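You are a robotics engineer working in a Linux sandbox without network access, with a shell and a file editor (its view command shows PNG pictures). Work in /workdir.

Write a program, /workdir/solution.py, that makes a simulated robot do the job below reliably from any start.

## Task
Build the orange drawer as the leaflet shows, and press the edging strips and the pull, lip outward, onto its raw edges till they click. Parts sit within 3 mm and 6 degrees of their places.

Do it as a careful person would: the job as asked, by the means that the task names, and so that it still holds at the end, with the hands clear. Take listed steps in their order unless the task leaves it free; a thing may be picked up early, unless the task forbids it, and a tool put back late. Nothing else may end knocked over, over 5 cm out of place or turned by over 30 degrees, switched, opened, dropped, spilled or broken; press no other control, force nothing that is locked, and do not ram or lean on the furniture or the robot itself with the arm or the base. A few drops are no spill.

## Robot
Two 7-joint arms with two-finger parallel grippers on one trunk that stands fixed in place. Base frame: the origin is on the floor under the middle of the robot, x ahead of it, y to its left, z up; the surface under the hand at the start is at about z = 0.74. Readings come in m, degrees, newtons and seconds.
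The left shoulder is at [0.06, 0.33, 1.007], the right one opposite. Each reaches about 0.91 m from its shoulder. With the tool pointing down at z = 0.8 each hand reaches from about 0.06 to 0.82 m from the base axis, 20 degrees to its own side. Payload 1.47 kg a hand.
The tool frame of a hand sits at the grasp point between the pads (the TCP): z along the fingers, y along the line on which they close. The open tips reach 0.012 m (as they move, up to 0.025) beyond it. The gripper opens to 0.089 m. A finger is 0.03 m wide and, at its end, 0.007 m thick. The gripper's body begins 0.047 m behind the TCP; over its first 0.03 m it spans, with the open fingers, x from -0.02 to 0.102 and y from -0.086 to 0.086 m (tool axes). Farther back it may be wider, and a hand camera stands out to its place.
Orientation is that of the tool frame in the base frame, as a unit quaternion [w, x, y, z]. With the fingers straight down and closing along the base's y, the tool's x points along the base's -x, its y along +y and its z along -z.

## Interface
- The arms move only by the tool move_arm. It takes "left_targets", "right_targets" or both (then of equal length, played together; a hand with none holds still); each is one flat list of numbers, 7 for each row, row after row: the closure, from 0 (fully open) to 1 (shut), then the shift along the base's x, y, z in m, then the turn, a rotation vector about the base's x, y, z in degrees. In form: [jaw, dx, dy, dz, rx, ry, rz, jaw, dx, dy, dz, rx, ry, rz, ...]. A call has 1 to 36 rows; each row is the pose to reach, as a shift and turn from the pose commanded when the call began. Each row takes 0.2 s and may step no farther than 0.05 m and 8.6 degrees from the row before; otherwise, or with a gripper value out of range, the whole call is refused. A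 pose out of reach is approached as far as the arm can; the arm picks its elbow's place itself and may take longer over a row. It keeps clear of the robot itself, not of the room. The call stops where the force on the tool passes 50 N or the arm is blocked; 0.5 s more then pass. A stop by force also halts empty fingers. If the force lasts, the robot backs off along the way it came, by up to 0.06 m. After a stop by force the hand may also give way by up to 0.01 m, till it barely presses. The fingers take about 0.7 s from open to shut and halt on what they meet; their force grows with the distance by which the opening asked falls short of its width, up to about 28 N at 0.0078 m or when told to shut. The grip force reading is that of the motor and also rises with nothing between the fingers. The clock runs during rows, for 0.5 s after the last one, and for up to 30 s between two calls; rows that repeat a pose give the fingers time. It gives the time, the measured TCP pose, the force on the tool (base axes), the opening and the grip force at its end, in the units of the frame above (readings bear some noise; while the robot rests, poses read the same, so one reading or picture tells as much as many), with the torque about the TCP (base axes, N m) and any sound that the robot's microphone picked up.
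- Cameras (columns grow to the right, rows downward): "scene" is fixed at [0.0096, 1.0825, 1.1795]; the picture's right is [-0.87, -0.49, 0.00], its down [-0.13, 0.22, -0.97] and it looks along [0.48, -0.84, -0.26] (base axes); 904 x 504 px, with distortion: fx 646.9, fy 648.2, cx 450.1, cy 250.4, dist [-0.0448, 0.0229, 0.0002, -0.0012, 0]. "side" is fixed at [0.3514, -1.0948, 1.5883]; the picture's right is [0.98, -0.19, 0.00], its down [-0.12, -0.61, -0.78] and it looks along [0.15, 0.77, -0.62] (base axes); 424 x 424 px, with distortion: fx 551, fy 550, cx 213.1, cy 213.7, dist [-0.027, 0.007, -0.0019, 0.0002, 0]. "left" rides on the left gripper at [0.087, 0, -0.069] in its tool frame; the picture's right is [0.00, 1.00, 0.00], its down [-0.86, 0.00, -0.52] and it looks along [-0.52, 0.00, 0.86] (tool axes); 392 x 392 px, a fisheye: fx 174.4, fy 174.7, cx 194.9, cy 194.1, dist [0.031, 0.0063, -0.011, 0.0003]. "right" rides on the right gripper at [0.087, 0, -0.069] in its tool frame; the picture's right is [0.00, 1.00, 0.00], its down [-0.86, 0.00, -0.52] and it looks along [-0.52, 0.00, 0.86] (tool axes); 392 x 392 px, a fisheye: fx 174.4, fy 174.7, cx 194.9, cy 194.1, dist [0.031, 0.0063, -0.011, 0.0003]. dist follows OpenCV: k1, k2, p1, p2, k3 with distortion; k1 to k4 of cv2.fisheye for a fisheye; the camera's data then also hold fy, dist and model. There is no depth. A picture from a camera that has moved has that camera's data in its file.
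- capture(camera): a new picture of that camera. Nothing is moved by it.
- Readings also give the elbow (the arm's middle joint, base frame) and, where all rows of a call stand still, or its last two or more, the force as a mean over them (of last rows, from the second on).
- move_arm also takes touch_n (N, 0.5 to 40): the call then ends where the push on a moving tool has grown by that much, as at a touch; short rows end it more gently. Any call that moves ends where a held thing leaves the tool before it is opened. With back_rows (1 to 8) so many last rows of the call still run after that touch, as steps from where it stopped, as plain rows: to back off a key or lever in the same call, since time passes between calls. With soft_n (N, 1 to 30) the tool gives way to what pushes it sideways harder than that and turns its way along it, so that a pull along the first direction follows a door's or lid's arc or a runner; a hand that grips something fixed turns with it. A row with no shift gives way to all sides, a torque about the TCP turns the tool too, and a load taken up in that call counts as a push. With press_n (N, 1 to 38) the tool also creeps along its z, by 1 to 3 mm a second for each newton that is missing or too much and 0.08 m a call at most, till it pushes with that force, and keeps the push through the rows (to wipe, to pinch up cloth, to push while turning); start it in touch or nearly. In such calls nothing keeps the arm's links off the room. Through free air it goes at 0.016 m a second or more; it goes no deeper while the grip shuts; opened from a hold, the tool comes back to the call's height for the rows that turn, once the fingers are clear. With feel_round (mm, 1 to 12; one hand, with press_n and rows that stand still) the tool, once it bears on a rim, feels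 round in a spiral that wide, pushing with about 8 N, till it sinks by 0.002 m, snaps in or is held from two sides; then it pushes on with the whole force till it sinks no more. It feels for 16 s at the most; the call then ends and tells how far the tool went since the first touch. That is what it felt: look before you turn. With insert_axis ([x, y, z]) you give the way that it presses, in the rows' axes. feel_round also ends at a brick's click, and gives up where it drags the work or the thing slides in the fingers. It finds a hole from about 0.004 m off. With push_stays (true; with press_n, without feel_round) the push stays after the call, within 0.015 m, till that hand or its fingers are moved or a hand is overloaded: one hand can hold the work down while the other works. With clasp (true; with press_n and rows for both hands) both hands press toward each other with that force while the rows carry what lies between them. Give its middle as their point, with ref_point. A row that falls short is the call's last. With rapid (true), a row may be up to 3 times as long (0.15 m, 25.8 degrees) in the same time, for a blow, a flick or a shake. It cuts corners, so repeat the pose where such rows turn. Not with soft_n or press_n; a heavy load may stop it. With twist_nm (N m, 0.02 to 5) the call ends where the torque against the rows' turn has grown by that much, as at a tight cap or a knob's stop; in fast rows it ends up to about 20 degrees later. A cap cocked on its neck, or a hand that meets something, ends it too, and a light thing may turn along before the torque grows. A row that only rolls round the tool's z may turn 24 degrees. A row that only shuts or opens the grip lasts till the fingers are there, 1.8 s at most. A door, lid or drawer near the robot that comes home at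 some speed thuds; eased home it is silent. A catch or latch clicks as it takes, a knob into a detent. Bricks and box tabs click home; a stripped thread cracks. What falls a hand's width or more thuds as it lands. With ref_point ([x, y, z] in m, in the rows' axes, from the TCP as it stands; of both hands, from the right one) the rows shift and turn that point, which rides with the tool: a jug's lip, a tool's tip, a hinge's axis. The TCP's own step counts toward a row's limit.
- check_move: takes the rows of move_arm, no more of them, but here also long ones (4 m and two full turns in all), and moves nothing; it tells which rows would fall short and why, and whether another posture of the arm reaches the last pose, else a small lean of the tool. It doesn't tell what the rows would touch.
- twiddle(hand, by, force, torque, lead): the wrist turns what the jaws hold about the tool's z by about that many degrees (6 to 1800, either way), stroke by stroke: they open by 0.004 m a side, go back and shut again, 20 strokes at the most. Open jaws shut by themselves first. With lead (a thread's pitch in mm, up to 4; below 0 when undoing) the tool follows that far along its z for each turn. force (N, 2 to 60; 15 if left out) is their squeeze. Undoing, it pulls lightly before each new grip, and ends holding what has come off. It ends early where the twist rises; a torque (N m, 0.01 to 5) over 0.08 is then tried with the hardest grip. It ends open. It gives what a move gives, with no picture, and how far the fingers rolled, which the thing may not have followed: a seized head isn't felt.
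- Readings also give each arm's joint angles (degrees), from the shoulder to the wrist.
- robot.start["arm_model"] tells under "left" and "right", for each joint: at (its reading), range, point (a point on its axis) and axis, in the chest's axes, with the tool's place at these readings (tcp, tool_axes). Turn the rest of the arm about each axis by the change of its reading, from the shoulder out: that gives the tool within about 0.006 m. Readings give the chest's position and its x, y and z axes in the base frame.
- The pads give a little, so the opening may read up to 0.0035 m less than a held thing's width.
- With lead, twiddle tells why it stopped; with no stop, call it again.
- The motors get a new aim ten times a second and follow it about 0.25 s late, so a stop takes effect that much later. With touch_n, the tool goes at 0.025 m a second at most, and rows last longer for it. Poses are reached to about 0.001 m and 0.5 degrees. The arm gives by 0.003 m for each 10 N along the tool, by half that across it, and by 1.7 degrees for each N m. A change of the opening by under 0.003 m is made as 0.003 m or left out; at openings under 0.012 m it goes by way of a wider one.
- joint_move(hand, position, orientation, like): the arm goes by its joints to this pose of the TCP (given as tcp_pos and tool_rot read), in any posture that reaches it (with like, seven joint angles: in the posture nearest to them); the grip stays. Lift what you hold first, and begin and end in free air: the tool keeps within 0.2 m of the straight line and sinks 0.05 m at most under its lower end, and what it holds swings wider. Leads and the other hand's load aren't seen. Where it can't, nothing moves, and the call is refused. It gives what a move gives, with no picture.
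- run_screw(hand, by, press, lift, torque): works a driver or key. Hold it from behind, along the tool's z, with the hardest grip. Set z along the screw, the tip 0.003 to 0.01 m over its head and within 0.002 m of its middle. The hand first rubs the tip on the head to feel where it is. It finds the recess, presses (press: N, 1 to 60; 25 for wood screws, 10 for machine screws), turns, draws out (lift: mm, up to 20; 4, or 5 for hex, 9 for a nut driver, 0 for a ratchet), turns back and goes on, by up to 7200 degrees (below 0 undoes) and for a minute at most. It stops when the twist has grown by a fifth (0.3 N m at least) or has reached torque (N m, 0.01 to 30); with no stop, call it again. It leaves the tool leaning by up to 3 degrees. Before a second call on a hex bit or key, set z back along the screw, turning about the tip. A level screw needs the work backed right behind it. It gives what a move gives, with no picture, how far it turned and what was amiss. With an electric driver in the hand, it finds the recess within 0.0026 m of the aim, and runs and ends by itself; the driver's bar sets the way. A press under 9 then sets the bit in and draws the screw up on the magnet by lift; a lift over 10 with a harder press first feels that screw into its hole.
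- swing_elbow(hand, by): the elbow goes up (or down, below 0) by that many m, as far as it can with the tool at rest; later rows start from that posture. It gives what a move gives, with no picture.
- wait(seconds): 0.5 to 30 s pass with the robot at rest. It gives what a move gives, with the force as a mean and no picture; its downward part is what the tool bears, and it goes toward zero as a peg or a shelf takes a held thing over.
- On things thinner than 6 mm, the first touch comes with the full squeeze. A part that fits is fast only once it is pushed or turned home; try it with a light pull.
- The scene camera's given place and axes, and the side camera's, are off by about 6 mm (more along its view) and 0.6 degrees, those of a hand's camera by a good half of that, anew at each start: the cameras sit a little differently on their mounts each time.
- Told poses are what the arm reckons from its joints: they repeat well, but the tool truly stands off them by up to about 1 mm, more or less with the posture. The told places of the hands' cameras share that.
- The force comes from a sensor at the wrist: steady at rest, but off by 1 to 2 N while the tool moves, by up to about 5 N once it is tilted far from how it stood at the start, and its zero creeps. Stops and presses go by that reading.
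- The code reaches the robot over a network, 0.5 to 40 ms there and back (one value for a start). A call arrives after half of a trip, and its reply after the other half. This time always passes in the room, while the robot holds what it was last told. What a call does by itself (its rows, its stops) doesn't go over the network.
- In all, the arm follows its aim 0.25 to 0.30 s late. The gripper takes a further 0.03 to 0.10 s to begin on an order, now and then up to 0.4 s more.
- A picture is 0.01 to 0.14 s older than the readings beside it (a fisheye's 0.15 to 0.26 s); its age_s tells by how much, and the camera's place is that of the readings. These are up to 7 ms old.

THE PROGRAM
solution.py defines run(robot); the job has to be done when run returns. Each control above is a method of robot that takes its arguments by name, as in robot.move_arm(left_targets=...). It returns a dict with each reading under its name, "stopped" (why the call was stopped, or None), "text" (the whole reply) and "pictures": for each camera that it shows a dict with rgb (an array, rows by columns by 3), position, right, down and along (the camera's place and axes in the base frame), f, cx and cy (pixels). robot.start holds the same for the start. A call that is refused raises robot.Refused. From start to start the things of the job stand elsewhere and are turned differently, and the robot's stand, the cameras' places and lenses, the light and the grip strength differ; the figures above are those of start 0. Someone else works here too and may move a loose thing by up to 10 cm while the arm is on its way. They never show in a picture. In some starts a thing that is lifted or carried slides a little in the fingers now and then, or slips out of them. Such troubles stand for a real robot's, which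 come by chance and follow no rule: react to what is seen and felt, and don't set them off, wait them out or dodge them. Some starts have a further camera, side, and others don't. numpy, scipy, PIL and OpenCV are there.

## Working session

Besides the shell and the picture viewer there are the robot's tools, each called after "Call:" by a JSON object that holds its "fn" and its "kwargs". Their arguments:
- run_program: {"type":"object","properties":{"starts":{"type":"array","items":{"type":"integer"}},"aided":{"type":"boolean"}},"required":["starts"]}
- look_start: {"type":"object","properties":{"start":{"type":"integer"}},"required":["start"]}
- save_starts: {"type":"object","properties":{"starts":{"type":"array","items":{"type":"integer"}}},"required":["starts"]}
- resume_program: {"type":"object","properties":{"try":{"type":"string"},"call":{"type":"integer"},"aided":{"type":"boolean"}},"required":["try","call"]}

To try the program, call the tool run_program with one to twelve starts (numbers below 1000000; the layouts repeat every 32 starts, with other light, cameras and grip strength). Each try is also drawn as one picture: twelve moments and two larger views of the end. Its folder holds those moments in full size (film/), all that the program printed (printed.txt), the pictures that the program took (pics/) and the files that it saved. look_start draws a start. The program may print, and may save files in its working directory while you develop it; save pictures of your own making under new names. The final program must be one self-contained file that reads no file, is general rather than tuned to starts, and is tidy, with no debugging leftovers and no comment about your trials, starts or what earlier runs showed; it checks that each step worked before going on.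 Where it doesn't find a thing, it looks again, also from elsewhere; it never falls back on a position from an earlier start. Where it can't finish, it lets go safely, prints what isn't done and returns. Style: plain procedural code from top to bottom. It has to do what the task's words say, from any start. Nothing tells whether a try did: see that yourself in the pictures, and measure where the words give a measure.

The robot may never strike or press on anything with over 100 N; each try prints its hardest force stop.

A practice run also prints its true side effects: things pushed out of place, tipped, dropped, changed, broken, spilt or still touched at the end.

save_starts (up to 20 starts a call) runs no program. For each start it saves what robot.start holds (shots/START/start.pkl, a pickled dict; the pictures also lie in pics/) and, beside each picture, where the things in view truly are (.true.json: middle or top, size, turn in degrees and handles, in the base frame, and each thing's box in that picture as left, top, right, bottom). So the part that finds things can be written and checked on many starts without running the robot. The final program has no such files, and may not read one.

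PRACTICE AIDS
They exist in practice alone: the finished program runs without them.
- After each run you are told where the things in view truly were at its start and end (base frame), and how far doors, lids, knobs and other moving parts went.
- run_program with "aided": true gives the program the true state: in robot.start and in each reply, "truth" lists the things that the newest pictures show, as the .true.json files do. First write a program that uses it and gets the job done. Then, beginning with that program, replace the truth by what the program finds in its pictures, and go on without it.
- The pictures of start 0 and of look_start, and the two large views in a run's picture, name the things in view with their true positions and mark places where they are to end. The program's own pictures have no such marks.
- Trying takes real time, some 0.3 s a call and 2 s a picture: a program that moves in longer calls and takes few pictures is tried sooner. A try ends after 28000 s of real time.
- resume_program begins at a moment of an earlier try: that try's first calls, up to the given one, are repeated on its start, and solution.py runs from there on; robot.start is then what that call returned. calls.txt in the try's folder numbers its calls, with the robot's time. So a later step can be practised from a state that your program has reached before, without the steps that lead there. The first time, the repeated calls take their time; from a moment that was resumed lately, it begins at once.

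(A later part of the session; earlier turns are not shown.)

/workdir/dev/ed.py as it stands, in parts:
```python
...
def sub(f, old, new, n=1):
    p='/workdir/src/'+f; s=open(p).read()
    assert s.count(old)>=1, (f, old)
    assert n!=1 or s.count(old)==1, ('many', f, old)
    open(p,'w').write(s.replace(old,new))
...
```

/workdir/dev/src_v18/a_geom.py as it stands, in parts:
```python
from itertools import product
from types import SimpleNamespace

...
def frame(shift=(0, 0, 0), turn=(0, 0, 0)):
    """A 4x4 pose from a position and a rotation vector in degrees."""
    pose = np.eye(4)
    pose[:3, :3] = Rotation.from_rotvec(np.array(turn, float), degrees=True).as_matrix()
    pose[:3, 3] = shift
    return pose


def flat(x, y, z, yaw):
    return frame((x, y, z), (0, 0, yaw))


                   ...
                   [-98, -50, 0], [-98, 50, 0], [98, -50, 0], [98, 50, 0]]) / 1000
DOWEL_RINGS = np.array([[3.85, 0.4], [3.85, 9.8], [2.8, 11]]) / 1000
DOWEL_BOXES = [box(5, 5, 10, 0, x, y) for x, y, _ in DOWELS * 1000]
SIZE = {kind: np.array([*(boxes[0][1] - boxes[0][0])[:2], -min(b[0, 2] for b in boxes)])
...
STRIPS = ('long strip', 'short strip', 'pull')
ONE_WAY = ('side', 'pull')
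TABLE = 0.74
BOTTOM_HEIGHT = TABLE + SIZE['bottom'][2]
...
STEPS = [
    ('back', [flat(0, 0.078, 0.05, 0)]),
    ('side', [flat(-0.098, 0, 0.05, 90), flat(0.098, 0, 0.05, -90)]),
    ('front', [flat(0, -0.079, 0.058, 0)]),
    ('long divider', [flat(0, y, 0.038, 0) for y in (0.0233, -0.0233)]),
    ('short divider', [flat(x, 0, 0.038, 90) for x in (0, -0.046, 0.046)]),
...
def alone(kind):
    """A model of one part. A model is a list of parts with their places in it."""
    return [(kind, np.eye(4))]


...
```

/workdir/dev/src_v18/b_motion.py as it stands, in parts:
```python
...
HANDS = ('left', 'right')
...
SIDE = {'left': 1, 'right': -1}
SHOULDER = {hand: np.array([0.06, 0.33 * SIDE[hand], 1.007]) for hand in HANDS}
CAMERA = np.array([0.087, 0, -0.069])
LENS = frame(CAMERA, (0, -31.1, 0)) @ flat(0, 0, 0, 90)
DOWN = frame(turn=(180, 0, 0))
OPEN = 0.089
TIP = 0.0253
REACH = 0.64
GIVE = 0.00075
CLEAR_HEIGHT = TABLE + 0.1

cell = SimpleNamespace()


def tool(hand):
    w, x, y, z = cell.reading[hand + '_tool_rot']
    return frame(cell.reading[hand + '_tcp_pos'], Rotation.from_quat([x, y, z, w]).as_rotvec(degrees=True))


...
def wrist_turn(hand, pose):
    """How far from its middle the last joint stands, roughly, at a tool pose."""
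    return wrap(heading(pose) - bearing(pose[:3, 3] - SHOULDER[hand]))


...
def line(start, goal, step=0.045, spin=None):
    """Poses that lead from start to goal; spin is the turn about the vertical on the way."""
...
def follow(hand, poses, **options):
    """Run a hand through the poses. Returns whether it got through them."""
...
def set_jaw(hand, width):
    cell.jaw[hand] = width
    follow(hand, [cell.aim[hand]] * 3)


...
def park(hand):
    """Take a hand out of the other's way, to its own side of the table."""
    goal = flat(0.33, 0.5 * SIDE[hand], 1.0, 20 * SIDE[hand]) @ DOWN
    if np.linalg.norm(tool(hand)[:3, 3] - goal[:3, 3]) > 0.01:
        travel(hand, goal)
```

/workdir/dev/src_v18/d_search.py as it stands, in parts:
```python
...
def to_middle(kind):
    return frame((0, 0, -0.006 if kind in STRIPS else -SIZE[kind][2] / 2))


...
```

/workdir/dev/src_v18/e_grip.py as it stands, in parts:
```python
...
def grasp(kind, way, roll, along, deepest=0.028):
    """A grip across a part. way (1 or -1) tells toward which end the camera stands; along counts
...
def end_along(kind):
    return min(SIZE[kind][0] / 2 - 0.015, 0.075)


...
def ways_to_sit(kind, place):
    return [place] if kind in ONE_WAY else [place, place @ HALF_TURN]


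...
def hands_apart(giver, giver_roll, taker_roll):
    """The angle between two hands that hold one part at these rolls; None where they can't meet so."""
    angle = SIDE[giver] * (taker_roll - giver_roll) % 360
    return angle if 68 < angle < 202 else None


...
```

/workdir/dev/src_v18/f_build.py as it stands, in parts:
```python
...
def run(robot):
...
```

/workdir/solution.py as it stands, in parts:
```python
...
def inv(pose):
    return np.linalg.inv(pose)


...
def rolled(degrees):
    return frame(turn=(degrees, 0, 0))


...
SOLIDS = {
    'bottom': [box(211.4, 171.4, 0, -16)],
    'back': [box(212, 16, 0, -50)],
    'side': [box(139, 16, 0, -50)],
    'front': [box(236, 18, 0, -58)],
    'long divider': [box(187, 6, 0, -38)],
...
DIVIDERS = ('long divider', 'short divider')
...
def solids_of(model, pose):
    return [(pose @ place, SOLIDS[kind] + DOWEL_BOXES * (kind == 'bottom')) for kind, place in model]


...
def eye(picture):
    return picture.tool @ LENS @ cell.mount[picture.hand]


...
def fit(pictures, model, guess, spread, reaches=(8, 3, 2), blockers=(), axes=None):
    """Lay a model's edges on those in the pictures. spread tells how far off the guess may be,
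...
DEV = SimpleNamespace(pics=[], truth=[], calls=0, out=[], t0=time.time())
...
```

```bash
cd /workdir && cat src/e_grip.py src/f_build.py
```

```text
# ---------------------------------------------------------------- taking hold of parts

FINGER_SHAPE = np.array([[0, 0], [0, 7], [15, 14], [30, 15], [45, 20], [58, 38], [72, 65]]) / 1000
RACK_HEIGHT = 0.021


def grasp(kind, way, roll, along, deepest=0.028):
    """A grip across a part. way (1 or -1) tells toward which end the camera stands; along counts
    toward that end, and roll about that direction, with 0 for a grip from the part's top."""
    turned = flat(0, 0, 0, 90 - 90 * way) @ rolled(roll)
    between = [solid for solid in SOLIDS[kind] if solid[0, 0] - 0.018 < way * along < solid[1, 0] + 0.018]
    points = apply(inv(turned), corners(between))
    low, high = points.min(0), points.max(0)
    width = high[1] - low[1]
    depth = min(high[2] - low[2] + 0.002, deepest,
                deepest if kind in WALLS else 0.0065 if kind in STRIPS and roll == 0 else 0.018)
    pose = turned @ frame((along, (low[1] + high[1]) / 2, high[2] + tip_length(width) - depth)) @ DOWN
    return SimpleNamespace(pose=pose, width=width, depth=depth, roll=roll, along=along, way=way)


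def usual_along(kind):
    """Near the middle of a part, with one of its ends in the camera's view, a strip's as a single edge."""
    return max(-0.018 if kind in STRIPS else 0, SIZE[kind][0] / 2 - 0.106)


def end_along(kind):
    return min(SIZE[kind][0] / 2 - 0.015, 0.075)


def hold_of(part):
    """How the finger tips stand on a held part, in the terms of grasp."""
    way = 1 if part.grip[0, 0] > 0 else -1
    tips = flat(0, 0, 0, 90 - 90 * way) @ inv(part.grip) @ frame((0, 0, TIP)) @ DOWN
    return SimpleNamespace(way=way, roll=bearing([tips[2, 2], -tips[1, 2]]), pitch=np.degrees(np.arcsin(tips[0, 2])),
                           along=tips[0, 3], depth=-tips[2, 3])


def hand_points(width):
    """Points on the outside of the fingers at this opening, and under the camera."""
    fingers = [(x, side * (width / 2 + out), tip_length(width) - up)
               for up, out in FINGER_SHAPE for side in (-1, 1) for x in (-0.016, 0, 0.016)]
    return np.array(fingers + [(x, y, -0.055) for x in (0.075, 0.1) for y in (-0.015, 0.015)])


def ways_to_sit(kind, place):
    return [place] if kind in ONE_WAY else [place, place @ HALF_TURN]


def grasp_choices(part):
    """Grips from as nearly above as the part allows: from its top if that is up, else by an end."""
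    kind, choices = part.kind, []
    for way in (1, -1):
        upright = -way * roll_of(part.pose)
        roll = 90 * round(upright / 90)
        if kind in STRIPS and abs(upright - roll) > (30 if roll == 0 else 22):
            roll = upright
        usual, end = usual_along(kind), end_along(kind)
        for along in (usual, usual - 0.018, usual + 0.018, usual + 0.035, end, -end, 1.3 * end, -1.3 * end):
            if abs(along) < SIZE[kind][0] / 2 - 0.01:
                choices += [grasp(kind, way, roll, along, deepest) for deepest in (0.028, 0.011)]
    return choices


def plan_pick(hand, part, place, pictures):
    """The grip with most room round the fingers and least trouble later, with the opening and
    the tool poses for it in the part's frame."""
    kind, others, plans = part.kind, obstacles(part), []
    for grip, gap, tilt in product(grasp_choices(part), (0.008, 0.004), (0, -14, 14)):
        pivot = (0, 0, tip_length(grip.width) - grip.depth / 2)
        ideal = part.pose @ grip.pose
        slant = roll_of(ideal @ DOWN)
        tilt += np.clip(slant, -28, 28) - slant
        goal = leaned(hand, nudge(ideal @ frame(pivot), [0, 0, 0, tilt, 0, 0]) @ ideal, pivot)
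        askew = offset(ideal, goal)[3:]
        width = min(OPEN, grip.width + 2 * gap + np.radians(abs(askew)) @ [grip.depth, 0, 0.03])
        points = apply(goal, hand_points(width))
        lowest = min(points[:, 2].min(), apply(goal, hand_points(grip.width))[:, 2].min())
        lift = max(0, TABLE + 0.001 - lowest)
        cost = 0.25 * np.linalg.norm(askew) + 3 * lift / grip.depth - 100 * (gap + grip.depth)
        cost += 2500 * max(0, 0.005 - distances(points, others).min())
        if lowest < TABLE + RACK_HEIGHT:
            cost += 10 * np.mean(~bare(pictures, points[:18]))
        cost += 8 * sum(np.linalg.norm((goal - failed)[:2, 3]) < 0.012 for failed in cell.blocked)
        cost += (wrist_turn(hand, goal) / 110) ** 4
        if grip.roll == 0:
            cost += 40 * abs(grip.along - usual_along(kind)) + 3 * (not end_in_view(kind, grip.along))
            cost += 3 * (not reaches(hand, kind, place, inv(grip.pose)))
            cost += min((wrist_turn(hand, cell.drawer @ seat @ grip.pose) / 110) ** 4 for seat in ways_to_sit(kind, place))
        else:
            cost += 40 * abs(abs(grip.along) - end_along(kind)) + 1.5 * (hands_apart(hand, grip.roll, 0) is None)
        held = inv(nudge(grip.pose @ frame(pivot), [0, 0, -1000 * lift, 0, askew[1], 0]) @ grip.pose)
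        goal = inv(part.pose) @ raised(goal, lift)
        plans.append(SimpleNamespace(cost=cost, grip=grip, goal=goal, width=width, held=held,
                                     start=frame(-grip.pose[:3, 2] * (grip.depth + 0.012)) @ goal))
    return min(plans, key=lambda plan: plan.cost)


def forget(part):
    cell.loose = [other for other in cell.loose if other is not part]
    cell.last_seen[part.kind] = part.pose


def shut_on(hand, width):
    """Shut the fingers. Returns whether they hold something of about this width."""
    set_jaw(hand, 0)
    log(' gripped', opening(hand) * 1000, 'of', width * 1000, force(hand), cell.reading[hand + '_torque'])  # DEV
    return max(0.002, width - 0.006) < opening(hand) < width + 0.004


def check_place(hand, part, tolerance):
    """Check that a part still lies as it did, and note its place anew if that is off by over tolerance (mm)."""
    seen = fit([snap(hand)], alone(part.kind), part.pose, (2, 2, 0.5, 0.1, 0.2, 1), (12, 3, 2), obstacles(part))
    log(' checked', seen.score, seen.ends, seen.change)  # DEV
    if seen.score + 0.3 * seen.ends < 0.46 or seen.ends < 0.1 and seen.score < 0.6:
        forget(part)
        raise RuntimeError(f'the {part.kind} is no longer where it was seen')
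    if abs(seen.change[:2]).max() > tolerance:
        part.pose = seen.pose


def pick(hand, part, place):
    """Take a loose part and lift it."""
    kind = part.kind
    pictures = examine(hand, part) if part.fallen or kind in STRIPS else []
    park(OTHER[hand])
    plan = plan_pick(hand, part, place, pictures or cell.views)
    log('pick', hand, kind, 'roll', plan.grip.roll, 'along', plan.grip.along * 1000, 'cost', plan.cost)  # DEV
    cell.jaw[hand] = plan.width
    travel(hand, part.pose @ plan.start)
    check_place(hand, part, 2 if pictures else 0)
    if move(hand, leaned(hand, part.pose @ plan.start), 0.02, touch_n=8):
        check_place(hand, part, 2)
        move(hand, part.pose @ plan.goal, 0.004, touch_n=6)
    goal = part.pose @ plan.goal
    short = np.linalg.norm((tool(hand) - goal)[:3, 3])
    forget(part)
    if short > max(0.0025, 0.35 * plan.grip.depth) or not shut_on(hand, plan.grip.width):
        cell.blocked.append(goal)
        set_jaw(hand, plan.width)
        back_off(hand, 0.04)
        raise RuntimeError(f'the fingers did not get round the {kind}')
    part.grip, part.grasp = frame((0, 0, offset(tool(hand), goal)[2] / 1000)) @ plan.held, plan.grip
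    cell.held[hand] = part
    move(hand, leaned(hand, raised(cell.aim[hand], 0.025)), 0.01)


def measure_grip(hand, pictures, blockers=(), afresh=True):
    """See how the part sits in the fingers, in which it may have slid or swung.
    Unless measured afresh, it is taken to have kept its place lengthwise."""
    part, axes = cell.held[hand], pictures[0].tool @ frame((0, 0, TIP - 0.01))
    loose = 0.4 if part.kind in STRIPS else 1
    spread = np.array([1.5 if afresh else 0.3, 0.7, loose, 0.1, 0.7 * loose, 0.4])
    if len(pictures) > 1:
        spread = np.array([2, 1.5, 1.5, 2 if part.grasp.roll % 90 or part.kind == 'pull' else 0.1, 1, 0.7])

    def best_from(pose, changes, spread, ends_weight, doubt):
        fits = [fit(pictures, alone(part.kind), nudge(axes, change) @ pose, spread, (12, 3, 2), blockers, axes)
                for change in changes]
        return max(fits, key=lambda seen: seen.score + ends_weight * seen.ends
                   - doubt * min(1, np.linalg.norm(offset(pose, seen.pose)) / 6))

    expected = pictures[0].tool @ part.grip
    slips = product([0], [0], np.arange(0, part.grasp.depth * 1000 - 3, 4), [0], range(-16, 17, 4), [0])
    seen = best_from(expected, slips, spread, 0.05, 0.06 / loose)
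    if afresh:
        shifts = [(along, 0, 0, 0, 0, 0) for along in range(-18, 19, 6)]
        seen = best_from(seen.pose, shifts, spread * [1, 1, 0.2, 1, 0.2, 1], 1, 0.3)
    log(' held', seen.score, seen.ends, offset(axes, seen.pose @ inv(expected) @ axes))  # DEV
    if seen.score + 0.3 * seen.ends < 0.46:
        raise RuntimeError(f'the {part.kind} does not sit in the fingers as it should')
    part.grip = inv(pictures[0].tool) @ seen.pose


def end_in_view(kind, along):
    return 0.045 < SIZE[kind][0] / 2 - along < 0.122


def stretch_over(hand, kind, seat, grip):
    """The arm's stretch when it lines a part up over a seat."""
    return stretch(hand, raised(seat @ inv(grip), WAY_IN[kind][0, 0]))


def reaches(hand, kind, place, grip):
    return any(stretch_over(hand, kind, cell.drawer @ way, grip) < REACH + 0.004 for way in ways_to_sit(kind, place))


def ready(hand, place):
    """Whether the hand can set its part in place as it holds it now."""
    part = cell.held[hand]
    hold = hold_of(part)
    if part.grasp.roll == 0 and hold.depth < 0.003:
        raise RuntimeError(f'the {part.kind} is about to slip')
    return (abs(hold.roll) < 10 and abs(hold.pitch) < (22 if part.kind in WALLS else 8)
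            and end_in_view(part.kind, hold.along) and reaches(hand, part.kind, place, part.grip))


def hands_apart(giver, giver_roll, taker_roll):
    """The angle between two hands that hold one part at these rolls; None where they can't meet so."""
    angle = SIDE[giver] * (taker_roll - giver_roll) % 360
    return angle if 68 < angle < 202 else None


def hand_over(giver, place):
    """Pass the part to the other hand, which takes it by its top if it can, and else so that the
    first hand can take it back that way. Returns the hand that holds it."""
    taker, part = OTHER[giver], cell.held[giver]
    kind, hold = part.kind, hold_of(part)
    grips = [grasp(kind, hold.way, 0, usual_along(kind) + farther) for farther in (0, 0.018)]
    if not any(reaches(hand, kind, place, inv(grips[0].pose)) for hand in HANDS):
        raise RuntimeError(f'neither hand reaches the place of the {kind}')
    grips = [grip for grip in grips if reaches(taker, kind, place, inv(grip.pose))]
    grips += [grasp(kind, hold.way, SIDE[giver] * roll, end * end_along(kind)) for roll in (180, 90, 270) for end in (-1, 1)]
    grip = next(grip for grip in grips if hands_apart(giver, hold.roll, grip.roll) and abs(grip.along - hold.along) > 0.042)
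    roll = -SIDE[giver] * hands_apart(giver, hold.roll, grip.roll) / 2 - hold.roll
    meeting = frame((max(0.42, cell.turning_x - 0.05), 0, TABLE + 0.21)) @ rolled(roll) @ flat(0, 0, 0, 90 - 90 * hold.way)
    meeting = meeting @ inv(to_middle(kind))
    log('hand over', giver, kind, np.array([hold.roll, hold.pitch, hold.along * 1000, hold.depth * 1000]), 'to', grip.roll, grip.along * 1000)  # DEV
    park(taker)
    cell.jaw[taker] = min(OPEN, grip.width + 0.024)
    if not (travel(giver, meeting @ inv(part.grip)) and travel(taker, meeting @ grip.pose @ frame((0, 0, -0.06)))):
        raise RuntimeError('the hands could not meet')
    for distance in (grip.depth + 0.012, 0):
        pictures = [snap(giver), snap(taker)]
        measure_grip(giver, pictures, [(picture.tool, picture.gripper) for picture in pictures])
        if not move(taker, tool(giver) @ part.grip @ grip.pose @ frame((0, 0, -distance)), 0.005, touch_n=4):
            back_off(taker, 0.06)
            raise RuntimeError(f'the second hand met the {kind} too soon')
    if not shut_on(taker, grip.width):
        set_jaw(taker, grip.width + 0.024)
        back_off(taker, 0.06)
        raise RuntimeError(f'the second hand did not get hold of the {kind}')
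    cell.held[giver], cell.held[taker] = None, part
    set_jaw(giver, min(OPEN, part.grasp.width + 0.024))
    part.grip, part.grasp = inv(grip.pose), grip
    back_off(giver, 0.06)
    park(giver)
    return taker


def free_spot(hand, kind):
    """The nearest place within easy reach, beside the drawer's lane, where the table is bare."""
    length = SIZE[kind][0] + 0.03
    patch = np.array(list(product(np.linspace(-length / 2, length / 2, 17), np.linspace(-0.04, 0.04, 7), [0.01])))
    spots = [flat(x, y, TABLE, yaw) for x in np.arange(0.3, cell.turning_x + 0.12, 0.02)
             for y in np.arange(-0.6, 0.7, 0.02) for yaw in (0, 90)]
    spots = [spot for spot in spots if 0.25 < stretch(hand, raised(spot, 0.1) @ DOWN) < REACH - 0.01]
    for spot in sorted(spots, key=lambda spot: np.linalg.norm((spot - tool(hand))[:2, 3])):
        points = apply(spot, patch)
        if (abs(points[:, 1] - cell.drawer[1, 3]).min() > 0.14 and distances(points, obstacles()).min() > 0.015
                and bare(cell.views, points).all()):
            return spot
    return None


def let_go(hand):
    """Take the push off the held part, open the fingers a little and draw them back."""
    cell.held[hand] = None
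    move(hand, raised(cell.aim[hand], max(0, (tool(hand) - cell.aim[hand])[2, 3])))
    set_jaw(hand, opening(hand) + 0.013)
    back_off(hand, 0.04)


def put_down(hand):
    """Set the held part down on a free spot, or else where it was taken from."""
    part = cell.held[hand]
    spot = free_spot(hand, part.kind)
    spot = level(part.pose) if spot is None else spot
    pose = spot @ frame(turn=(0, hold_of(part).pitch, 0)) @ DOWN
    pose = min((pose, spot @ HALF_TURN @ inv(spot) @ pose), key=lambda pose: abs(wrist_turn(hand, pose)))
    points = apply(pose @ part.grip, corners(SOLIDS[part.kind]))
    pose = frame((*(spot[:2, 3] - points[:, :2].mean(0)), TABLE - points[:, 2].min())) @ pose
    log('put down', part.kind, offset(np.eye(4), spot))  # DEV
    park(OTHER[hand])
    travel(hand, pose)
    if move(hand, leaned(hand, raised(pose, 0.008)), 0.01, touch_n=4):
        move(hand, leaned(hand, raised(pose, -0.01)), 0.0015, touch_n=2.5)
    part.pose, part.fallen = tool(hand) @ part.grip, True
    cell.loose.append(part)
    let_go(hand)
# ---------------------------------------------------------------- building

def usual_hand(kind):
    return 'left' if kind in WALLS or kind == 'pull' else 'right'


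def locate_drawer():
    """Find the drawer, looking from farther and farther round if need be."""
    x, y = cell.drawer[:2, 3]
    for ahead, aside in ((0, 0), (0.1, 0.05), (-0.1, -0.05), (0, 0.22), (0, -0.22)):
        hand = 'left' if y + aside > 0.15 else 'right'
        pictures = [look_from(hand, viewpoint(hand, x + ahead + dx, y + aside + dy, 0.33, 20))
                    for dx, dy in ((-0.1, -0.02), (0, 0.07), (0.08, -0.05))]
        if find_drawer(pictures):
            cell.unsure = False
            return
    raise RuntimeError("the drawer's bottom is nowhere to be seen")


def measure_drawer(picture, blockers=()):
    """See just where the drawer lies, which slides easily."""
    shifts = product((0, -0.008, 0.008, -0.016, 0.016), repeat=2)
    fits = [fit([picture], cell.built, cell.drawer @ frame((x, y, 0)), (2, 2, 0.7, 0.05, 0.05, 0.8), (10, 3, 2), blockers)
            for x, y in shifts]
    seen = max(fits, key=lambda seen: seen.weakest + 0.05 * (seen is fits[0]))
    log(' drawer', seen.score, seen.weakest, offset(cell.drawer, seen.pose)[[0, 1, 2, 5]])  # DEV
    if seen.weakest < 0.57:
        raise RuntimeError('the drawer is no longer where it was seen')
    cell.drawer = level(seen.pose)


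def pressing_way(hand):
    """The arm gives outward under a push, so it has to press a little inward to push straight down."""
    return np.r_[-0.33 * unit(tool(hand)[:2, 3] - SHOULDER[hand][:2]), -1]


def poise(hand, point):
    """Bring the shut fingers just over a point of the drawer. Returns the tool pose at which they touch it."""
    tip = tip_length(0)
    goal = min((cell.drawer @ point @ flat(0, 0, tip, turn) @ DOWN for turn in (0, 180)),
               key=lambda pose: abs(wrist_turn(hand, pose)))
    goal = leaned(hand, goal, (0, 0, tip))
    over = leaned(hand, raised(goal, 0.028))
    if (abs(offset(over, tool(hand))) > (160, 25, 35, 25, 25, 25)).any() or not move(hand, over):
        travel(hand, goal)
        move(hand, over, 0.02, touch_n=6)
    return goal


def press(hand, point, push, drag=0.0):
    """Press on a point of the drawer with the shut fingers, if they meet it at about its height,
    and draw it toward the robot by drag. Returns how much too high the point then stands."""
    def excess():
        tips = apply(tool(hand), list(product((-0.01, 0.01), (-0.004, 0.004), [tip_length(0)])))
        return tips[:, 2].min() - BOTTOM_HEIGHT - point[2, 3]

    move(hand, raised(poise(hand, point), -0.008), 0.004, touch_n=4)
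    way, start = pressing_way(hand), cell.aim[hand]
    if abs(excess()) < 0.0055:
        follow(hand, [start] * 5 + line(start, frame((-drag, 0, 0)) @ start, 0.008), press_n=push, insert_axis=way.tolist())
    result = excess()
    eased = frame(-way * GIVE * force(hand)[2]) @ cell.aim[hand]
    clear = leaned(hand, raised(eased, 0.03))
    follow(hand, line(cell.aim[hand], eased, 0.008) + [eased] + line(eased, clear, 0.015))
    cell.aim[hand] = tool(hand)
    return result


def distance_to_drag(margin):
    """How much nearer the drawer has to lie for upright hands to reach its open places, as far as the
    table goes; below 0 where it stands out over the table's edge."""
    room = apply(cell.drawer, DOWELS)[:, 0].min() - cell.table_edge
    if room < -0.005:
        return room - 0.02
    shift = 0
    while shift < room - 0.025 + margin and any(
            stretch_over(usual_hand(kind), kind, frame((-shift, 0, 0)) @ cell.drawer @ place,
                         inv(grasp(kind, 1, 0, 0).pose)) > REACH - margin for kind, place in cell.to_do):
        shift += 0.005
    return shift


def clear_lane(shift):
    """Set aside the parts that lie in the drawer's way, or so near its place that no hand could get at them later."""
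    for kind, _ in cell.to_do:
        if shift and missing(kind):
            search(kind)
    lane = [(frame((-way, 0, 0)) @ cell.drawer, [box(212, 172, 80, -20)]) for way in np.linspace(0, shift, 12)]
    for part in list(cell.loose):
        spine = apply(part.pose, np.linspace(-0.5, 0.5, 11)[:, None] * [SIZE[part.kind][0], 0, 0])
        in_the_way = shift and distances(spine, lane).min() < 0.016
        if in_the_way or distances(spine, lane[-1:])[5] < (0.045 if part.kind in STRIPS else 0.028):
            hand = usual_hand(part.kind)
            pick(hand, part, dict(STEPS)[part.kind][0])
            measure_grip(hand, [snap(hand)])
            put_down(hand)


def bring_near():
    """Draw the drawer within reach if it is not, having cleared its way."""
    shift = distance_to_drag(0) and distance_to_drag(0.015)
    if shift or len(cell.built) == 1:
        clear_lane(shift)
    if not shift:
        return
    hand = nearer_hand(cell.drawer)
    log('DRAG', shift * 1000, hand, 'edge', cell.table_edge * 1000)  # DEV
    park(OTHER[hand])
    set_jaw(hand, 0)
    middle = max((place for kind, place in cell.built if kind == 'bottom' or kind in DIVIDERS), key=lambda place: place[2, 3])
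    poise(hand, middle)
    measure_drawer(snap(hand))
    press(hand, middle, 25, shift)
    cell.drawer = frame((-shift, 0, 0)) @ cell.drawer
    locate_drawer()
    if distance_to_drag(0):
        raise RuntimeError('the drawer did not come along')


def seat_pose(hand, place, height=0.0, aside=0.0):
    """The tool pose at which the held part sits in its place, or so far above it and toward the back."""
    return cell.drawer @ frame((0, aside, height)) @ place @ inv(cell.held[hand].grip)


def measure_both(hand, afresh):
    """See the held part and the drawer in one picture, so that the camera's errors cancel."""
    picture, part = snap(hand), cell.held[hand]
    measure_grip(hand, [picture], solids_of(cell.built, cell.drawer), afresh)
    measure_drawer(picture, solids_of(alone(part.kind), picture.tool @ part.grip))


def wiggle(hand, radius, twist, depth):
    """Lean the held part lightly on what it bears on, and rub it to and fro in all directions."""
    start = cell.aim[hand]
    middle = frame(depth * pressing_way(hand)) @ start
    poses = [middle]
    for row in range(1, 35):
        out, way = radius * np.sin(row * np.pi / 4), row * np.pi / 32
        poses.append(nudge(middle, [out * np.cos(way), out * np.sin(way), 0, 0, 0, twist * np.sin(row / 2.7)]) @ middle)
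    follow(hand, poses + [middle])


def work_down(hand, goal):
    """Lower the held part to a tool pose, wiggling it into its guides where it bears. Returns whether it got there."""
    for vigour in (None, (1.8, 0.3, 0.0015), (2.2, 1, 0.002), (3, 1.6, 0.003)):
        if vigour:
            wiggle(hand, *vigour)
        drift = np.clip((tool(hand) - cell.aim[hand])[:2, 3], -0.001, 0.001) * (not vigour)
        move(hand, frame((*-drift, 0)) @ goal, 0.0017, touch_n=2.5)
        log(' stage', (goal - seat_pose(hand, cell.to_do[0][1]))[2, 3] * 1000, bool(vigour), offset(level(goal), level(tool(hand)))[[0, 1, 2, 5]])  # DEV
        if cell.clicked or (tool(hand) - goal)[2, 3] < 0.003:
            return True
    return False


def enter(hand, place):
    """Line the held part up over its place and take it down its way. Returns whether it is in."""
    first, lined_up, *stages = WAY_IN[cell.held[hand].kind]
    if not all(move(hand, seat_pose(hand, place, *stage), 0.01, touch_n=4) for stage in (first, lined_up)):
        return False
    measure_both(hand, afresh=False)
    return all(work_down(hand, seat_pose(hand, place, *stage)) for stage in stages)


def insert(hand, place):
    """Set the held part into its place and let go of it. Returns the hand that did so."""
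    part = cell.held[hand]
    for _ in range(8):
        if not ready(hand, place):
            hand = hand_over(hand, place)
            continue
        place = min(ways_to_sit(part.kind, place), key=lambda way: abs(wrist_turn(hand, seat_pose(hand, way)))
                    + 2e4 * max(0, stretch_over(hand, part.kind, cell.drawer @ way, part.grip) - REACH))
        park(OTHER[hand])
        # A little way along from its place, the part's end shows against the plain table.
        travel(hand, seat_pose(hand, place) @ frame((0.028, 0, 0)))
        measure_both(hand, afresh=True)
        if ready(hand, place) and enter(hand, place):
            break
    else:
        raise RuntimeError(f'the {part.kind} does not go into its place')
    move(hand, raised(cell.aim[hand], -0.012), 0.002, touch_n=6)
    log(' pushed', (tool(hand) - seat_pose(hand, place))[2, 3] * 1000, cell.clicked)  # DEV
    cell.last_seen[part.kind] = cell.drawer @ place
    let_go(hand)
    measure_drawer(snap(hand), solids_of([(part.kind, place)], cell.drawer))
    return hand


def press_home(hand, kind, place):
    """Press a part down along its length, till it stands at its height and, if a strip, has clicked."""
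    park(OTHER[hand])
    set_jaw(hand, 0)
    for push in (10, 18) if kind in DIVIDERS else (28, 36):
        heights = []
        for share in (0, -0.3, 0.3) if kind in STRIPS else (-0.3, 0.3):
            heights.append(press(hand, place @ frame((share * SIZE[kind][0], 0, 0)), push))
            if abs(heights[-1]) > 0.007:
                raise RuntimeError(f'the {kind} is not in its place')
        log('PRESSED', kind, np.array(heights) * 1000, cell.clicked)  # DEV
        seated = all(-0.0035 < height < 0.0022 for height in heights[-2:])
        if seated and (cell.clicked or kind not in STRIPS):
            return
    raise RuntimeError(f'the {kind} has not clicked' if seated else f'the {kind} does not sit in its place')


def fetch(kind, place):
    """Pick up a part of this kind. Returns the hand that holds it."""
    if missing(kind):
        search(kind)
    parts = [part for part in cell.loose if part.kind == kind]
    part = min(parts, key=lambda part: np.linalg.norm((part.pose - cell.drawer)[:2, 3]) - part.fallen)
    hand = usual_hand(kind)
    if stretch(hand, raised(level(part.pose), TIP) @ DOWN) > REACH + 0.13:
        hand = nearer_hand(part.pose)
    pick(hand, part, place)
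    return hand


def add_part():
    """Carry out the leaflet's next step."""
    kind, place = cell.to_do[0]
    if cell.unsure:
        locate_drawer()
    bring_near()
    hand = usual_hand(kind) if cell.clicked else insert(fetch(kind, place), place)
    press_home(hand, kind, place)
    cell.built.append(cell.to_do.pop(0))
    cell.clicked = False


def prepare():
    """Find the bottom, set up the cameras on it, and find the loose parts and the table's near edge."""
    locate_drawer()
    cell.turning_x = max(0.4, cell.drawer[0, 3] - 0.03)
    calibrate('right')
    calibrate('left')
    cell.views = survey(0)
    for kind in WALLS[::-1] + DIVIDERS + STRIPS:
        find_parts(cell.views, kind)
    rows = [cell.drawer[:3, 3] + [(-before, y, 0) for y in np.linspace(-0.12, 0.12, 9)]
            for before in np.arange(0.14, 0.4, 0.005)]
    cell.table_edge = cell.drawer[0, 3] - 0.14 - 0.005 * sum(bare(cell.views, row).mean() > 0.3 for row in rows)


def inspect():
    """Look the drawer over, and count what is not seen in its place as still to do."""
    pictures = look_around(nearer_hand(cell.drawer), cell.drawer)
    if not find_drawer(pictures):
        locate_drawer()
        raise RuntimeError('the drawer is no longer where it was seen')
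    for step in cell.built[1:]:
        kind, place = step
        others = solids_of([other for other in cell.built if other is not step], cell.drawer)
        seen = fit(pictures, alone(kind), cell.drawer @ place, (1, 1, 0.2, 0.2, 0.2, 0.5), (3, 2), others)
        log('inspect', kind, seen.score, seen.ends, seen.change)  # DEV
        if seen.score < 0.3 or np.linalg.norm(seen.change[:3]) > 3:
            cell.to_do.append(step)


def clear_hands():
    for hand in HANDS:
        cell.jaw[hand] = OPEN
        park(hand)


def persist(step, tries):
    """Try a step till it works, starting with empty hands after each trouble. Returns whether it did."""
    for _ in range(tries):
        try:
            for hand in HANDS:
                if cell.held[hand]:
                    put_down(hand)
            step()
            return True
        except (RuntimeError, cell.robot.Refused) as trouble:
            print('Trouble:', trouble)
            log('TROUBLE', trouble)  # DEV
            cell.unsure = True
    return False


def run(robot):
    vars(cell).update(
        robot=robot, reading=robot.start, clicked=False, unsure=True, turning_x=0.48,
        drawer=flat(0.52, 0, BOTTOM_HEIGHT, 0), built=alone('bottom'),
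        to_do=[(kind, place) for kind, places in STEPS for place in places],
        loose=[], last_seen={}, blocked=[], views=[],
        jaw={hand: OPEN for hand in HANDS}, held={hand: None for hand in HANDS},
        mount={hand: np.eye(4) for hand in HANDS}, tint={hand: np.zeros(2) for hand in HANDS})
    cell.aim = {hand: tool(hand) for hand in HANDS}
    going = persist(prepare, 3)
    while going and cell.to_do:
        going = persist(add_part, 6)
    going = going and persist(inspect, 2)
    persist(clear_hands, 3)
    if cell.to_do:
        print('Not done:', ', '.join(kind for kind, _ in cell.to_do))
    else:
        print('The drawer is built.' if going else 'Not done: the last look at the drawer')
    log('END', len(cell.to_do))  # DEV
```

```bash
cd /workdir && cat src/z_dev.py; cat dev/names.py; cat sm.sh lg.sh; ls runs | tail -30; ls runs/018_start48
```

```text
import pickle, time, builtins
np.set_printoptions(precision=2, suppress=True, linewidth=200)
DEV = SimpleNamespace(pics=[], truth=[], calls=0, out=[], t0=time.time())
NAME = {'drawer bottom':'bottom','edge pull strip':'pull','long divider':'long divider','short divider':'short divider','long drawer back':'back','long edging strip':'long strip','short edging strip':'short strip','orange drawer front':'front','slotted drawer side':'side'}
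def log(*a):
    with open('log.txt', 'a') as f: builtins.print(f'[{DEV.calls} p{len(DEV.pics)-1}]', *[round(float(x),2) if isinstance(x,(float,np.floating)) else x for x in a], file=f)
def log_call(hand, options):
    r = cell.reading
    extra = [l for l in r['text'].split('\n') if not l.startswith(('left_', 'right_', 'time_s', 'chest', 'left joints', 'right joints'))]
    if extra or options or r['stopped']:
        log('    call', hand, options, np.array(r[hand+'_tcp_pos'])*1000, r[hand+'_force'], r[hand+'_torque'], r[hand+'_grip_width']*1000, ' | '.join(extra).replace('the force on the tool changed by as much as was asked','TOUCH').replace("; the commanded pose now lies on the row's line, as far along as the tool got",''))
def log_picture(p, data):
    d = dict(vars(p)); del d['image']; d.update(call=DEV.calls, joints=cell.reading[p.hand+'_joint angles'], truth=DEV.truth, mount=cell.mount[p.hand].copy(), state=pickle.dumps({k: v for k, v in vars(cell).items() if k not in ('robot', 'reading', 'views', 'free')}))
    DEV.pics.append(d)
def spy(robot):
    def wrapped(name):
        def call(**kw):
            DEV.calls += 1
            r = getattr(robot, name)(**kw)
            DEV.truth = r.get('truth') or DEV.truth
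            return r
        return call
    DEV.truth = robot.start.get('truth', [])
    return SimpleNamespace(start=robot.start, Refused=robot.Refused, **{n: wrapped(n) for n in ('move_arm', 'capture', 'check_move', 'joint_move', 'wait', 'swing_elbow')})
def from_truth(tr):
    out = []
    for t in tr:
        k = NAME.get(t['name'])
        if not k: continue
        b = np.array(SOLIDS[k]); c = (b[:,0].min(0)+b[:,1].max(0))/2
        T = flat(*t['centre'], t['yaw']) @ frame(-c)
        if k == 'bottom': T[2,3] = .756
        out.append(SimpleNamespace(kind=k, pose=T, tilt=t['tilt']))
    return out
def log_truth(kind, pose):
    c = [p for p in from_truth(DEV.truth) if p.kind == kind]
    if c:
        p = min(c, key=lambda p: np.linalg.norm(p.pose[:3,3]-pose[:3,3])); log('  truth', kind, offset(level(pose), p.pose)[[0,1,2,5]], 'tilt', p.tilt)
def dev_margin(kind, best, fits):
    alt = [s.merit - unrest(kind, s.pose) for s in fits if min(np.linalg.norm(offset(best.pose@h, s.pose)[3:]) for h in [np.eye(4)]+[HALF_TURN]*(kind not in ONE_WAY)) > 25]
    return round(best.merit - unrest(kind, best.pose) - max(alt)) if alt else ''
def log_candidates(kind, cs):
    log('found', kind, ' '.join(('+' if any(q is p for q in cell.loose) else '-') + '%.0f/%.0f/%.0f' % (p.contrast*100, p.score*100, p.ends*100) + ('(%.0f,%.0f,%.0f r%.0f m%s)' % (*p.pose[:3,3]*1000, roll_of(p.pose), p.margin) if any(q is p for q in cell.loose) or p.fallen else '') for p in cs))
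real_run = run
def run(robot):
    try:
        real_run(spy(robot))
    finally:
        log('real time', time.time()-DEV.t0, 'cpu', time.process_time())
        pickle.dump(DEV.pics, open('pics.pkl', 'wb'))
        if hasattr(cell, 'free'): np.save('free.npy', cell.free)
"undefined / unused global names in solution.py"
import ast,builtins,sys,symtable
src=open('/workdir/solution.py').read(); top=symtable.symtable(src,'s','exec')
defined={s.get_name() for s in top.get_symbols() if s.is_assigned() or s.is_imported() or s.is_namespace()}
used=set()
def walk(t):
    for s in t.get_symbols():
        if s.is_referenced() and (s.is_global() or t is top): used.add(s.get_name())
        if t is not top and s.is_local() and s.is_assigned() and not s.is_referenced() and s.get_name()!='_' and not any(s.get_name() in getattr(c,'get_frees',lambda:())() for c in t.get_children()): print('unused local',t.get_name(),s.get_name())
    for c in t.get_children(): walk(c)
walk(top)
print('undefined',used-defined-set(dir(builtins)),'unused',defined-used)
import re
print('cell attrs',sorted(set(re.findall(r'cell\.(\w+)',src))))
#!/bin/bash
# sm.sh run : short summary of every start of a run
for d in /workdir/runs/$1_*; do b=$(basename $d); echo "== $b"; /workdir/lg.sh $b | grep -E "TROUBLE|END|DRAG|hand over|put down|UNWIND|SHORT${2:+|$2}" | cut -c1-${W:-110} | head -${N:-14}; done
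#!/bin/bash
# lg.sh run_start  : compact log
cat /workdir/runs/$1/log.txt | sed -e 's/  */ /g' -e 's/\[ /[/g' -e "s/'insert_axis': \[[^]]*\]//" -e "s/'//g" -e 's/stopped in row [0-9]* ([a-z]* hand)//' -e 's/the [a-z]* tool went since the first touch//' -e 's/call //'
014_start39
014_start42
014_start60
014_start9
015_start32
016_start32
017_start19
017_start22
017_start32
017_start33
017_start34
017_start37
017_start38
017_start40
017_start42
017_start44
017_start45
017_start9
018_start35
018_start41
018_start46
018_start48
018_start49
018_start50
018_start52
018_start55
018_start56
018_start57
018_start58
018_start59
calls.txt
film
film.png
log.txt
pics
pics.pkl
printed.txt
solution.py
```

```bash
cd /workdir && cat dev/ed.py && cat > dev/polish.py <<'EOF'
def sub(name, old, new):
    path = '/workdir/src/' + name
    text = open(path).read()
    assert text.count(old) == 1, (name, old, text.count(old))
    open(path, 'w').write(text.replace(old, new))

sub('a_geom.py', '''from itertools import product
''', '''"""Builds the orange drawer in the leaflet's order and presses on its edging strips and its pull.

The hands' cameras find the parts by colour and measure them by laying the edges of box models on
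those in the pictures. Each part is picked up, measured in the fingers together with the drawer,
felt into its place and pressed home. A step that goes wrong is begun again from a new look.
Lengths are in m and angles in degrees unless said otherwise; poses are 4x4 matrices.
"""
from itertools import product
''')
sub('a_geom.py', '''DOWEL_RINGS = np.array([[3.85, 0.4], [3.85, 9.8], [2.8, 11]]) / 1000
''', '''DOWEL_RINGS = np.array([[3.85, 0.4], [3.85, 9.8], [2.8, 11]]) / 1000  # a dowel's radius at each height
''')
sub('a_geom.py', '''ONE_WAY = ('side', 'pull')
''', '''ONE_WAY = ('side', 'pull')  # the slots have to face inward, the lip outward
''')
sub('b_motion.py', '''CAMERA = np.array([0.087, 0, -0.069])
LENS = frame(CAMERA, (0, -31.1, 0)) @ flat(0, 0, 0, 90)
DOWN = frame(turn=(180, 0, 0))
OPEN = 0.089
TIP = 0.0253
REACH = 0.64
GIVE = 0.00075
CLEAR_HEIGHT = TABLE + 0.1

cell = SimpleNamespace()
''', '''CAMERA = np.array([0.087, 0, -0.069])
LENS = frame(CAMERA, (0, -31.1, 0)) @ flat(0, 0, 0, 90)  # the camera's frame in the tool's
DOWN = frame(turn=(180, 0, 0))  # turns an upright frame into a tool that points down
OPEN = 0.089
TIP = 0.0253  # the most that the finger tips stand beyond the TCP
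REACH = 0.64  # the longest way from a shoulder to its wrist
GIVE = 0.00075  # how far an arm gives for each newton that it presses down with
CLEAR_HEIGHT = TABLE + 0.1

cell = SimpleNamespace()  # the robot and all that is known of the table; run fills it in
''')
sub('e_grip.py', '''FINGER_SHAPE = np.array''', '''# A finger's thickness at each distance from its tip.
FINGER_SHAPE = np.array''')
sub('e_grip.py', '''    grip = next(grip for grip in grips if hands_apart(giver, hold.roll, grip.roll) and abs(grip.along - hold.along) > 0.042)
''', '''    grips = [grip for grip in grips if hands_apart(giver, hold.roll, grip.roll) and abs(grip.along - hold.along) > 0.042]
    if not grips:
        raise RuntimeError(f'there is no room on the {kind} for the second hand')
    grip = grips[0]
''')
sub('f_build.py', '''        cell.jaw[hand] = OPEN
        park(hand)


def persist''', '''        park(hand)
        set_jaw(hand, OPEN)


def persist''')
sub('f_build.py', '''def run(robot):
    vars(cell).update(
        robot=robot, reading=robot.start, clicked=False, unsure=True, turning_x=0.48,
        drawer=flat(0.52, 0, BOTTOM_HEIGHT, 0), built=alone('bottom'),
        to_do=[(kind, place) for kind, places in STEPS for place in places],
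        loose=[], last_seen={}, blocked=[], views=[],
        jaw={hand: OPEN for hand in HANDS}, held={hand: None for hand in HANDS},
        mount={hand: np.eye(4) for hand in HANDS}, tint={hand: np.zeros(2) for hand in HANDS})
    cell.aim = {hand: tool(hand) for hand in HANDS}
    going''', '''def run(robot):
    cell.robot, cell.reading = robot, robot.start
    cell.aim = {hand: tool(hand) for hand in HANDS}  # the commanded poses
    cell.jaw = {hand: OPEN for hand in HANDS}  # the commanded openings
    cell.held = {hand: None for hand in HANDS}
    cell.mount = {hand: np.eye(4) for hand in HANDS}  # how far each camera sits off its given place
    cell.tint = {hand: np.zeros(2) for hand in HANDS}  # each camera's colour cast
    cell.drawer = flat(0.52, 0, BOTTOM_HEIGHT, 0)  # the search for it begins straight ahead
    cell.unsure = True  # whether the drawer has to be found anew
    cell.turning_x = 0.48  # how far ahead the hands may make wide turns
    cell.built = alone('bottom')
    cell.to_do = [(kind, place) for kind, places in STEPS for place in places]
    cell.clicked = False  # whether the part in work has been heard to click
    cell.loose, cell.last_seen = [], {}
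    cell.blocked = []  # tool poses at which a grip has failed
    cell.views = []  # the latest pictures of the whole table

    going''')
EOF
python3 dev/polish.py && cat > fin.sh <<'EOF'
#!/bin/bash
# final build
cd /workdir; python3 - <<'PY'
import glob
parts = ['\n'.join(l for l in open(f).read().split('\n') if not l.endswith('# DEV')).strip('\n') for f in sorted(glob.glob('src/[a-y]_*.py'))]
open('solution.py', 'w').write('\n\n\n'.join(parts) + '\n')
PY
python3 -c "exec(open('solution.py').read())"; python3 -m pyflakes solution.py 2>/dev/null; python3 dev/names.py
EOF
chmod +x fin.sh && ./fin.sh && wc solution.py && grep -n -E "DEV|log\(|log_|margin|open\(|pickle|truth" solution.py; awk 'length>120{print FILENAME": "FNR": "length": "$0}' src/[a-y]_*.py | grep -v '# DEV'
```

```text
import sys
def sub(f, old, new, n=1):
    p='/workdir/src/'+f; s=open(p).read()
    assert s.count(old)>=1, (f, old)
    assert n!=1 or s.count(old)==1, ('many', f, old)
    open(p,'w').write(s.replace(old,new))
def cut(f, start, end, new):
    p='/workdir/src/'+f; s=open(p).read()
    i=s.index(start); j=s.index(end,i) if end else len(s)
    open(p,'w').write(s[:i]+new+s[j:])
unused local as_rows closure
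unused local snap half
unused local calibrate plain
unused local nearest points
unused local survey x
unused local survey y
unused local survey stations
unused local look_around x
unused local look_around y
unused local examine above
unused local locate_drawer x
unused local locate_drawer ahead
unused local locate_drawer hand
unused local prepare before
undefined set() unused {'find_edges', '_', 'run'}
cell attrs ['aim', 'blocked', 'built', 'clicked', 'drawer', 'held', 'jaw', 'last_seen', 'loose', 'mount', 'reading', 'robot', 'table_edge', 'tint', 'to_do', 'turning_x', 'unsure', 'views']
 1433  8995 67456 solution.py
637:        return np.log(brightness) + 2 * green + np.clip(warm, 0, 0.27) * 1.6
640:    return (1 if look == 'white' else 0.2) * np.log(brightness) - 3 * np.clip(abs(warm - 0.04), 0.03, 0.16)
1200:def distance_to_drag(margin):
1207:    while shift < room - 0.025 + margin and any(
1209:                         inv(grasp(kind, 1, 0, 0).pose)) > REACH - margin for kind, place in cell.to_do):
src/b_motion.py: 34: 125:     return np.interp(width, [0, 0.015, 0.032, 0.048, 0.062, 0.076, OPEN], [0.0243, TIP, TIP, 0.0237, 0.0211, 0.0175, 0.0127])
src/d_search.py: 66: 122:     return solids_of(cell.built, cell.drawer) + [(part.pose, SOLIDS[part.kind]) for part in cell.loose if part is not but]
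src/e_grip.py: 89: 123:             cost += min((wrist_turn(hand, cell.drawer @ seat @ grip.pose) / 110) ** 4 for seat in ways_to_sit(kind, place))
src/e_grip.py: 213: 125:     grips += [grasp(kind, hold.way, SIDE[giver] * roll, end * end_along(kind)) for roll in (180, 90, 270) for end in (-1, 1)]
src/e_grip.py: 214: 121:     grips = [grip for grip in grips if hands_apart(giver, hold.roll, grip.roll) and abs(grip.along - hold.along) > 0.042]
src/e_grip.py: 219: 123:     meeting = frame((max(0.42, cell.turning_x - 0.05), 0, TABLE + 0.21)) @ rolled(roll) @ flat(0, 0, 0, 90 - 90 * hold.way)
src/f_build.py: 23: 122:     fits = [fit([picture], cell.built, cell.drawer @ frame((x, y, 0)), (2, 2, 0.7, 0.05, 0.05, 0.8), (10, 3, 2), blockers)
src/f_build.py: 60: 124:         follow(hand, [start] * 5 + line(start, frame((-drag, 0, 0)) @ start, 0.008), press_n=push, insert_axis=way.tolist())
src/f_build.py: 110: 126:     middle = max((place for kind, place in cell.built if kind == 'bottom' or kind in DIVIDERS), key=lambda place: place[2, 3])
```

```bash
cd /workdir/dev && python3 - <<'EOF'
from ed import sub
sub('b_motion.py', '''    return np.interp(width, [0, 0.015, 0.032, 0.048, 0.062, 0.076, OPEN], [0.0243, TIP, TIP, 0.0237, 0.0211, 0.0175, 0.0127])
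''', '''    return np.interp(width, [0, 0.015, 0.032, 0.048, 0.062, 0.076, OPEN],
                     [0.0243, TIP, TIP, 0.0237, 0.0211, 0.0175, 0.0127])
''')
sub('d_search.py', '''    return solids_of(cell.built, cell.drawer) + [(part.pose, SOLIDS[part.kind]) for part in cell.loose if part is not but]
''', '''    loose = [(part.pose, SOLIDS[part.kind]) for part in cell.loose if part is not but]
    return solids_of(cell.built, cell.drawer) + loose
''')
sub('e_grip.py', '''            cost += min((wrist_turn(hand, cell.drawer @ seat @ grip.pose) / 110) ** 4 for seat in ways_to_sit(kind, place))
''', '''            cost += min((wrist_turn(hand, cell.drawer @ seat @ grip.pose) / 110) ** 4
                        for seat in ways_to_sit(kind, place))
''')
sub('e_grip.py', '''    grips += [grasp(kind, hold.way, SIDE[giver] * roll, end * end_along(kind)) for roll in (180, 90, 270) for end in (-1, 1)]
    grips = [grip for grip in grips if hands_apart(giver, hold.roll, grip.roll) and abs(grip.along - hold.along) > 0.042]
''', '''    grips += [grasp(kind, hold.way, SIDE[giver] * roll, end * end_along(kind))
              for roll in (180, 90, 270) for end in (-1, 1)]
    grips = [grip for grip in grips
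             if hands_apart(giver, hold.roll, grip.roll) and abs(grip.along - hold.along) > 0.042]
''')
sub('e_grip.py', '''    meeting = frame((max(0.42, cell.turning_x - 0.05), 0, TABLE + 0.21)) @ rolled(roll) @ flat(0, 0, 0, 90 - 90 * hold.way)
    meeting = meeting @ inv(to_middle(kind))
''', '''    middle = frame((max(0.42, cell.turning_x - 0.05), 0, TABLE + 0.21))
    meeting = middle @ rolled(roll) @ flat(0, 0, 0, 90 - 90 * hold.way) @ inv(to_middle(kind))
''')
sub('f_build.py', '''    shifts = product((0, -0.008, 0.008, -0.016, 0.016), repeat=2)
    fits = [fit([picture], cell.built, cell.drawer @ frame((x, y, 0)), (2, 2, 0.7, 0.05, 0.05, 0.8), (10, 3, 2), blockers)
            for x, y in shifts]
''', '''    guesses = [cell.drawer @ frame((x, y, 0)) for x, y in product((0, -0.008, 0.008, -0.016, 0.016), repeat=2)]
    fits = [fit([picture], cell.built, guess, (2, 2, 0.7, 0.05, 0.05, 0.8), (10, 3, 2), blockers) for guess in guesses]
''')
sub('f_build.py', '''        follow(hand, [start] * 5 + line(start, frame((-drag, 0, 0)) @ start, 0.008), press_n=push, insert_axis=way.tolist())
''', '''        poses = [start] * 5 + line(start, frame((-drag, 0, 0)) @ start, 0.008)
        follow(hand, poses, press_n=push, insert_axis=way.tolist())
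''')
sub('f_build.py', '''    middle = max((place for kind, place in cell.built if kind == 'bottom' or kind in DIVIDERS), key=lambda place: place[2, 3])
''', '''    inner = [place for kind, place in cell.built if kind == 'bottom' or kind in DIVIDERS]
    middle = max(inner, key=lambda place: place[2, 3])
''')
EOF
cd /workdir && ./fin.sh | grep -v 'unused local'; awk 'length>120' solution.py; mkdir -p dev/src_v19 && cp src/* dev/src_v19/ && cp solution.py dev/solution_v19.py; md5sum solution.py
```

```text
undefined set() unused {'run', '_', 'find_edges'}
cell attrs ['aim', 'blocked', 'built', 'clicked', 'drawer', 'held', 'jaw', 'last_seen', 'loose', 'mount', 'reading', 'robot', 'table_edge', 'tint', 'to_do', 'turning_x', 'unsure', 'views']
9310789d1ac4e8ff5e247acce10817e6  solution.py
```

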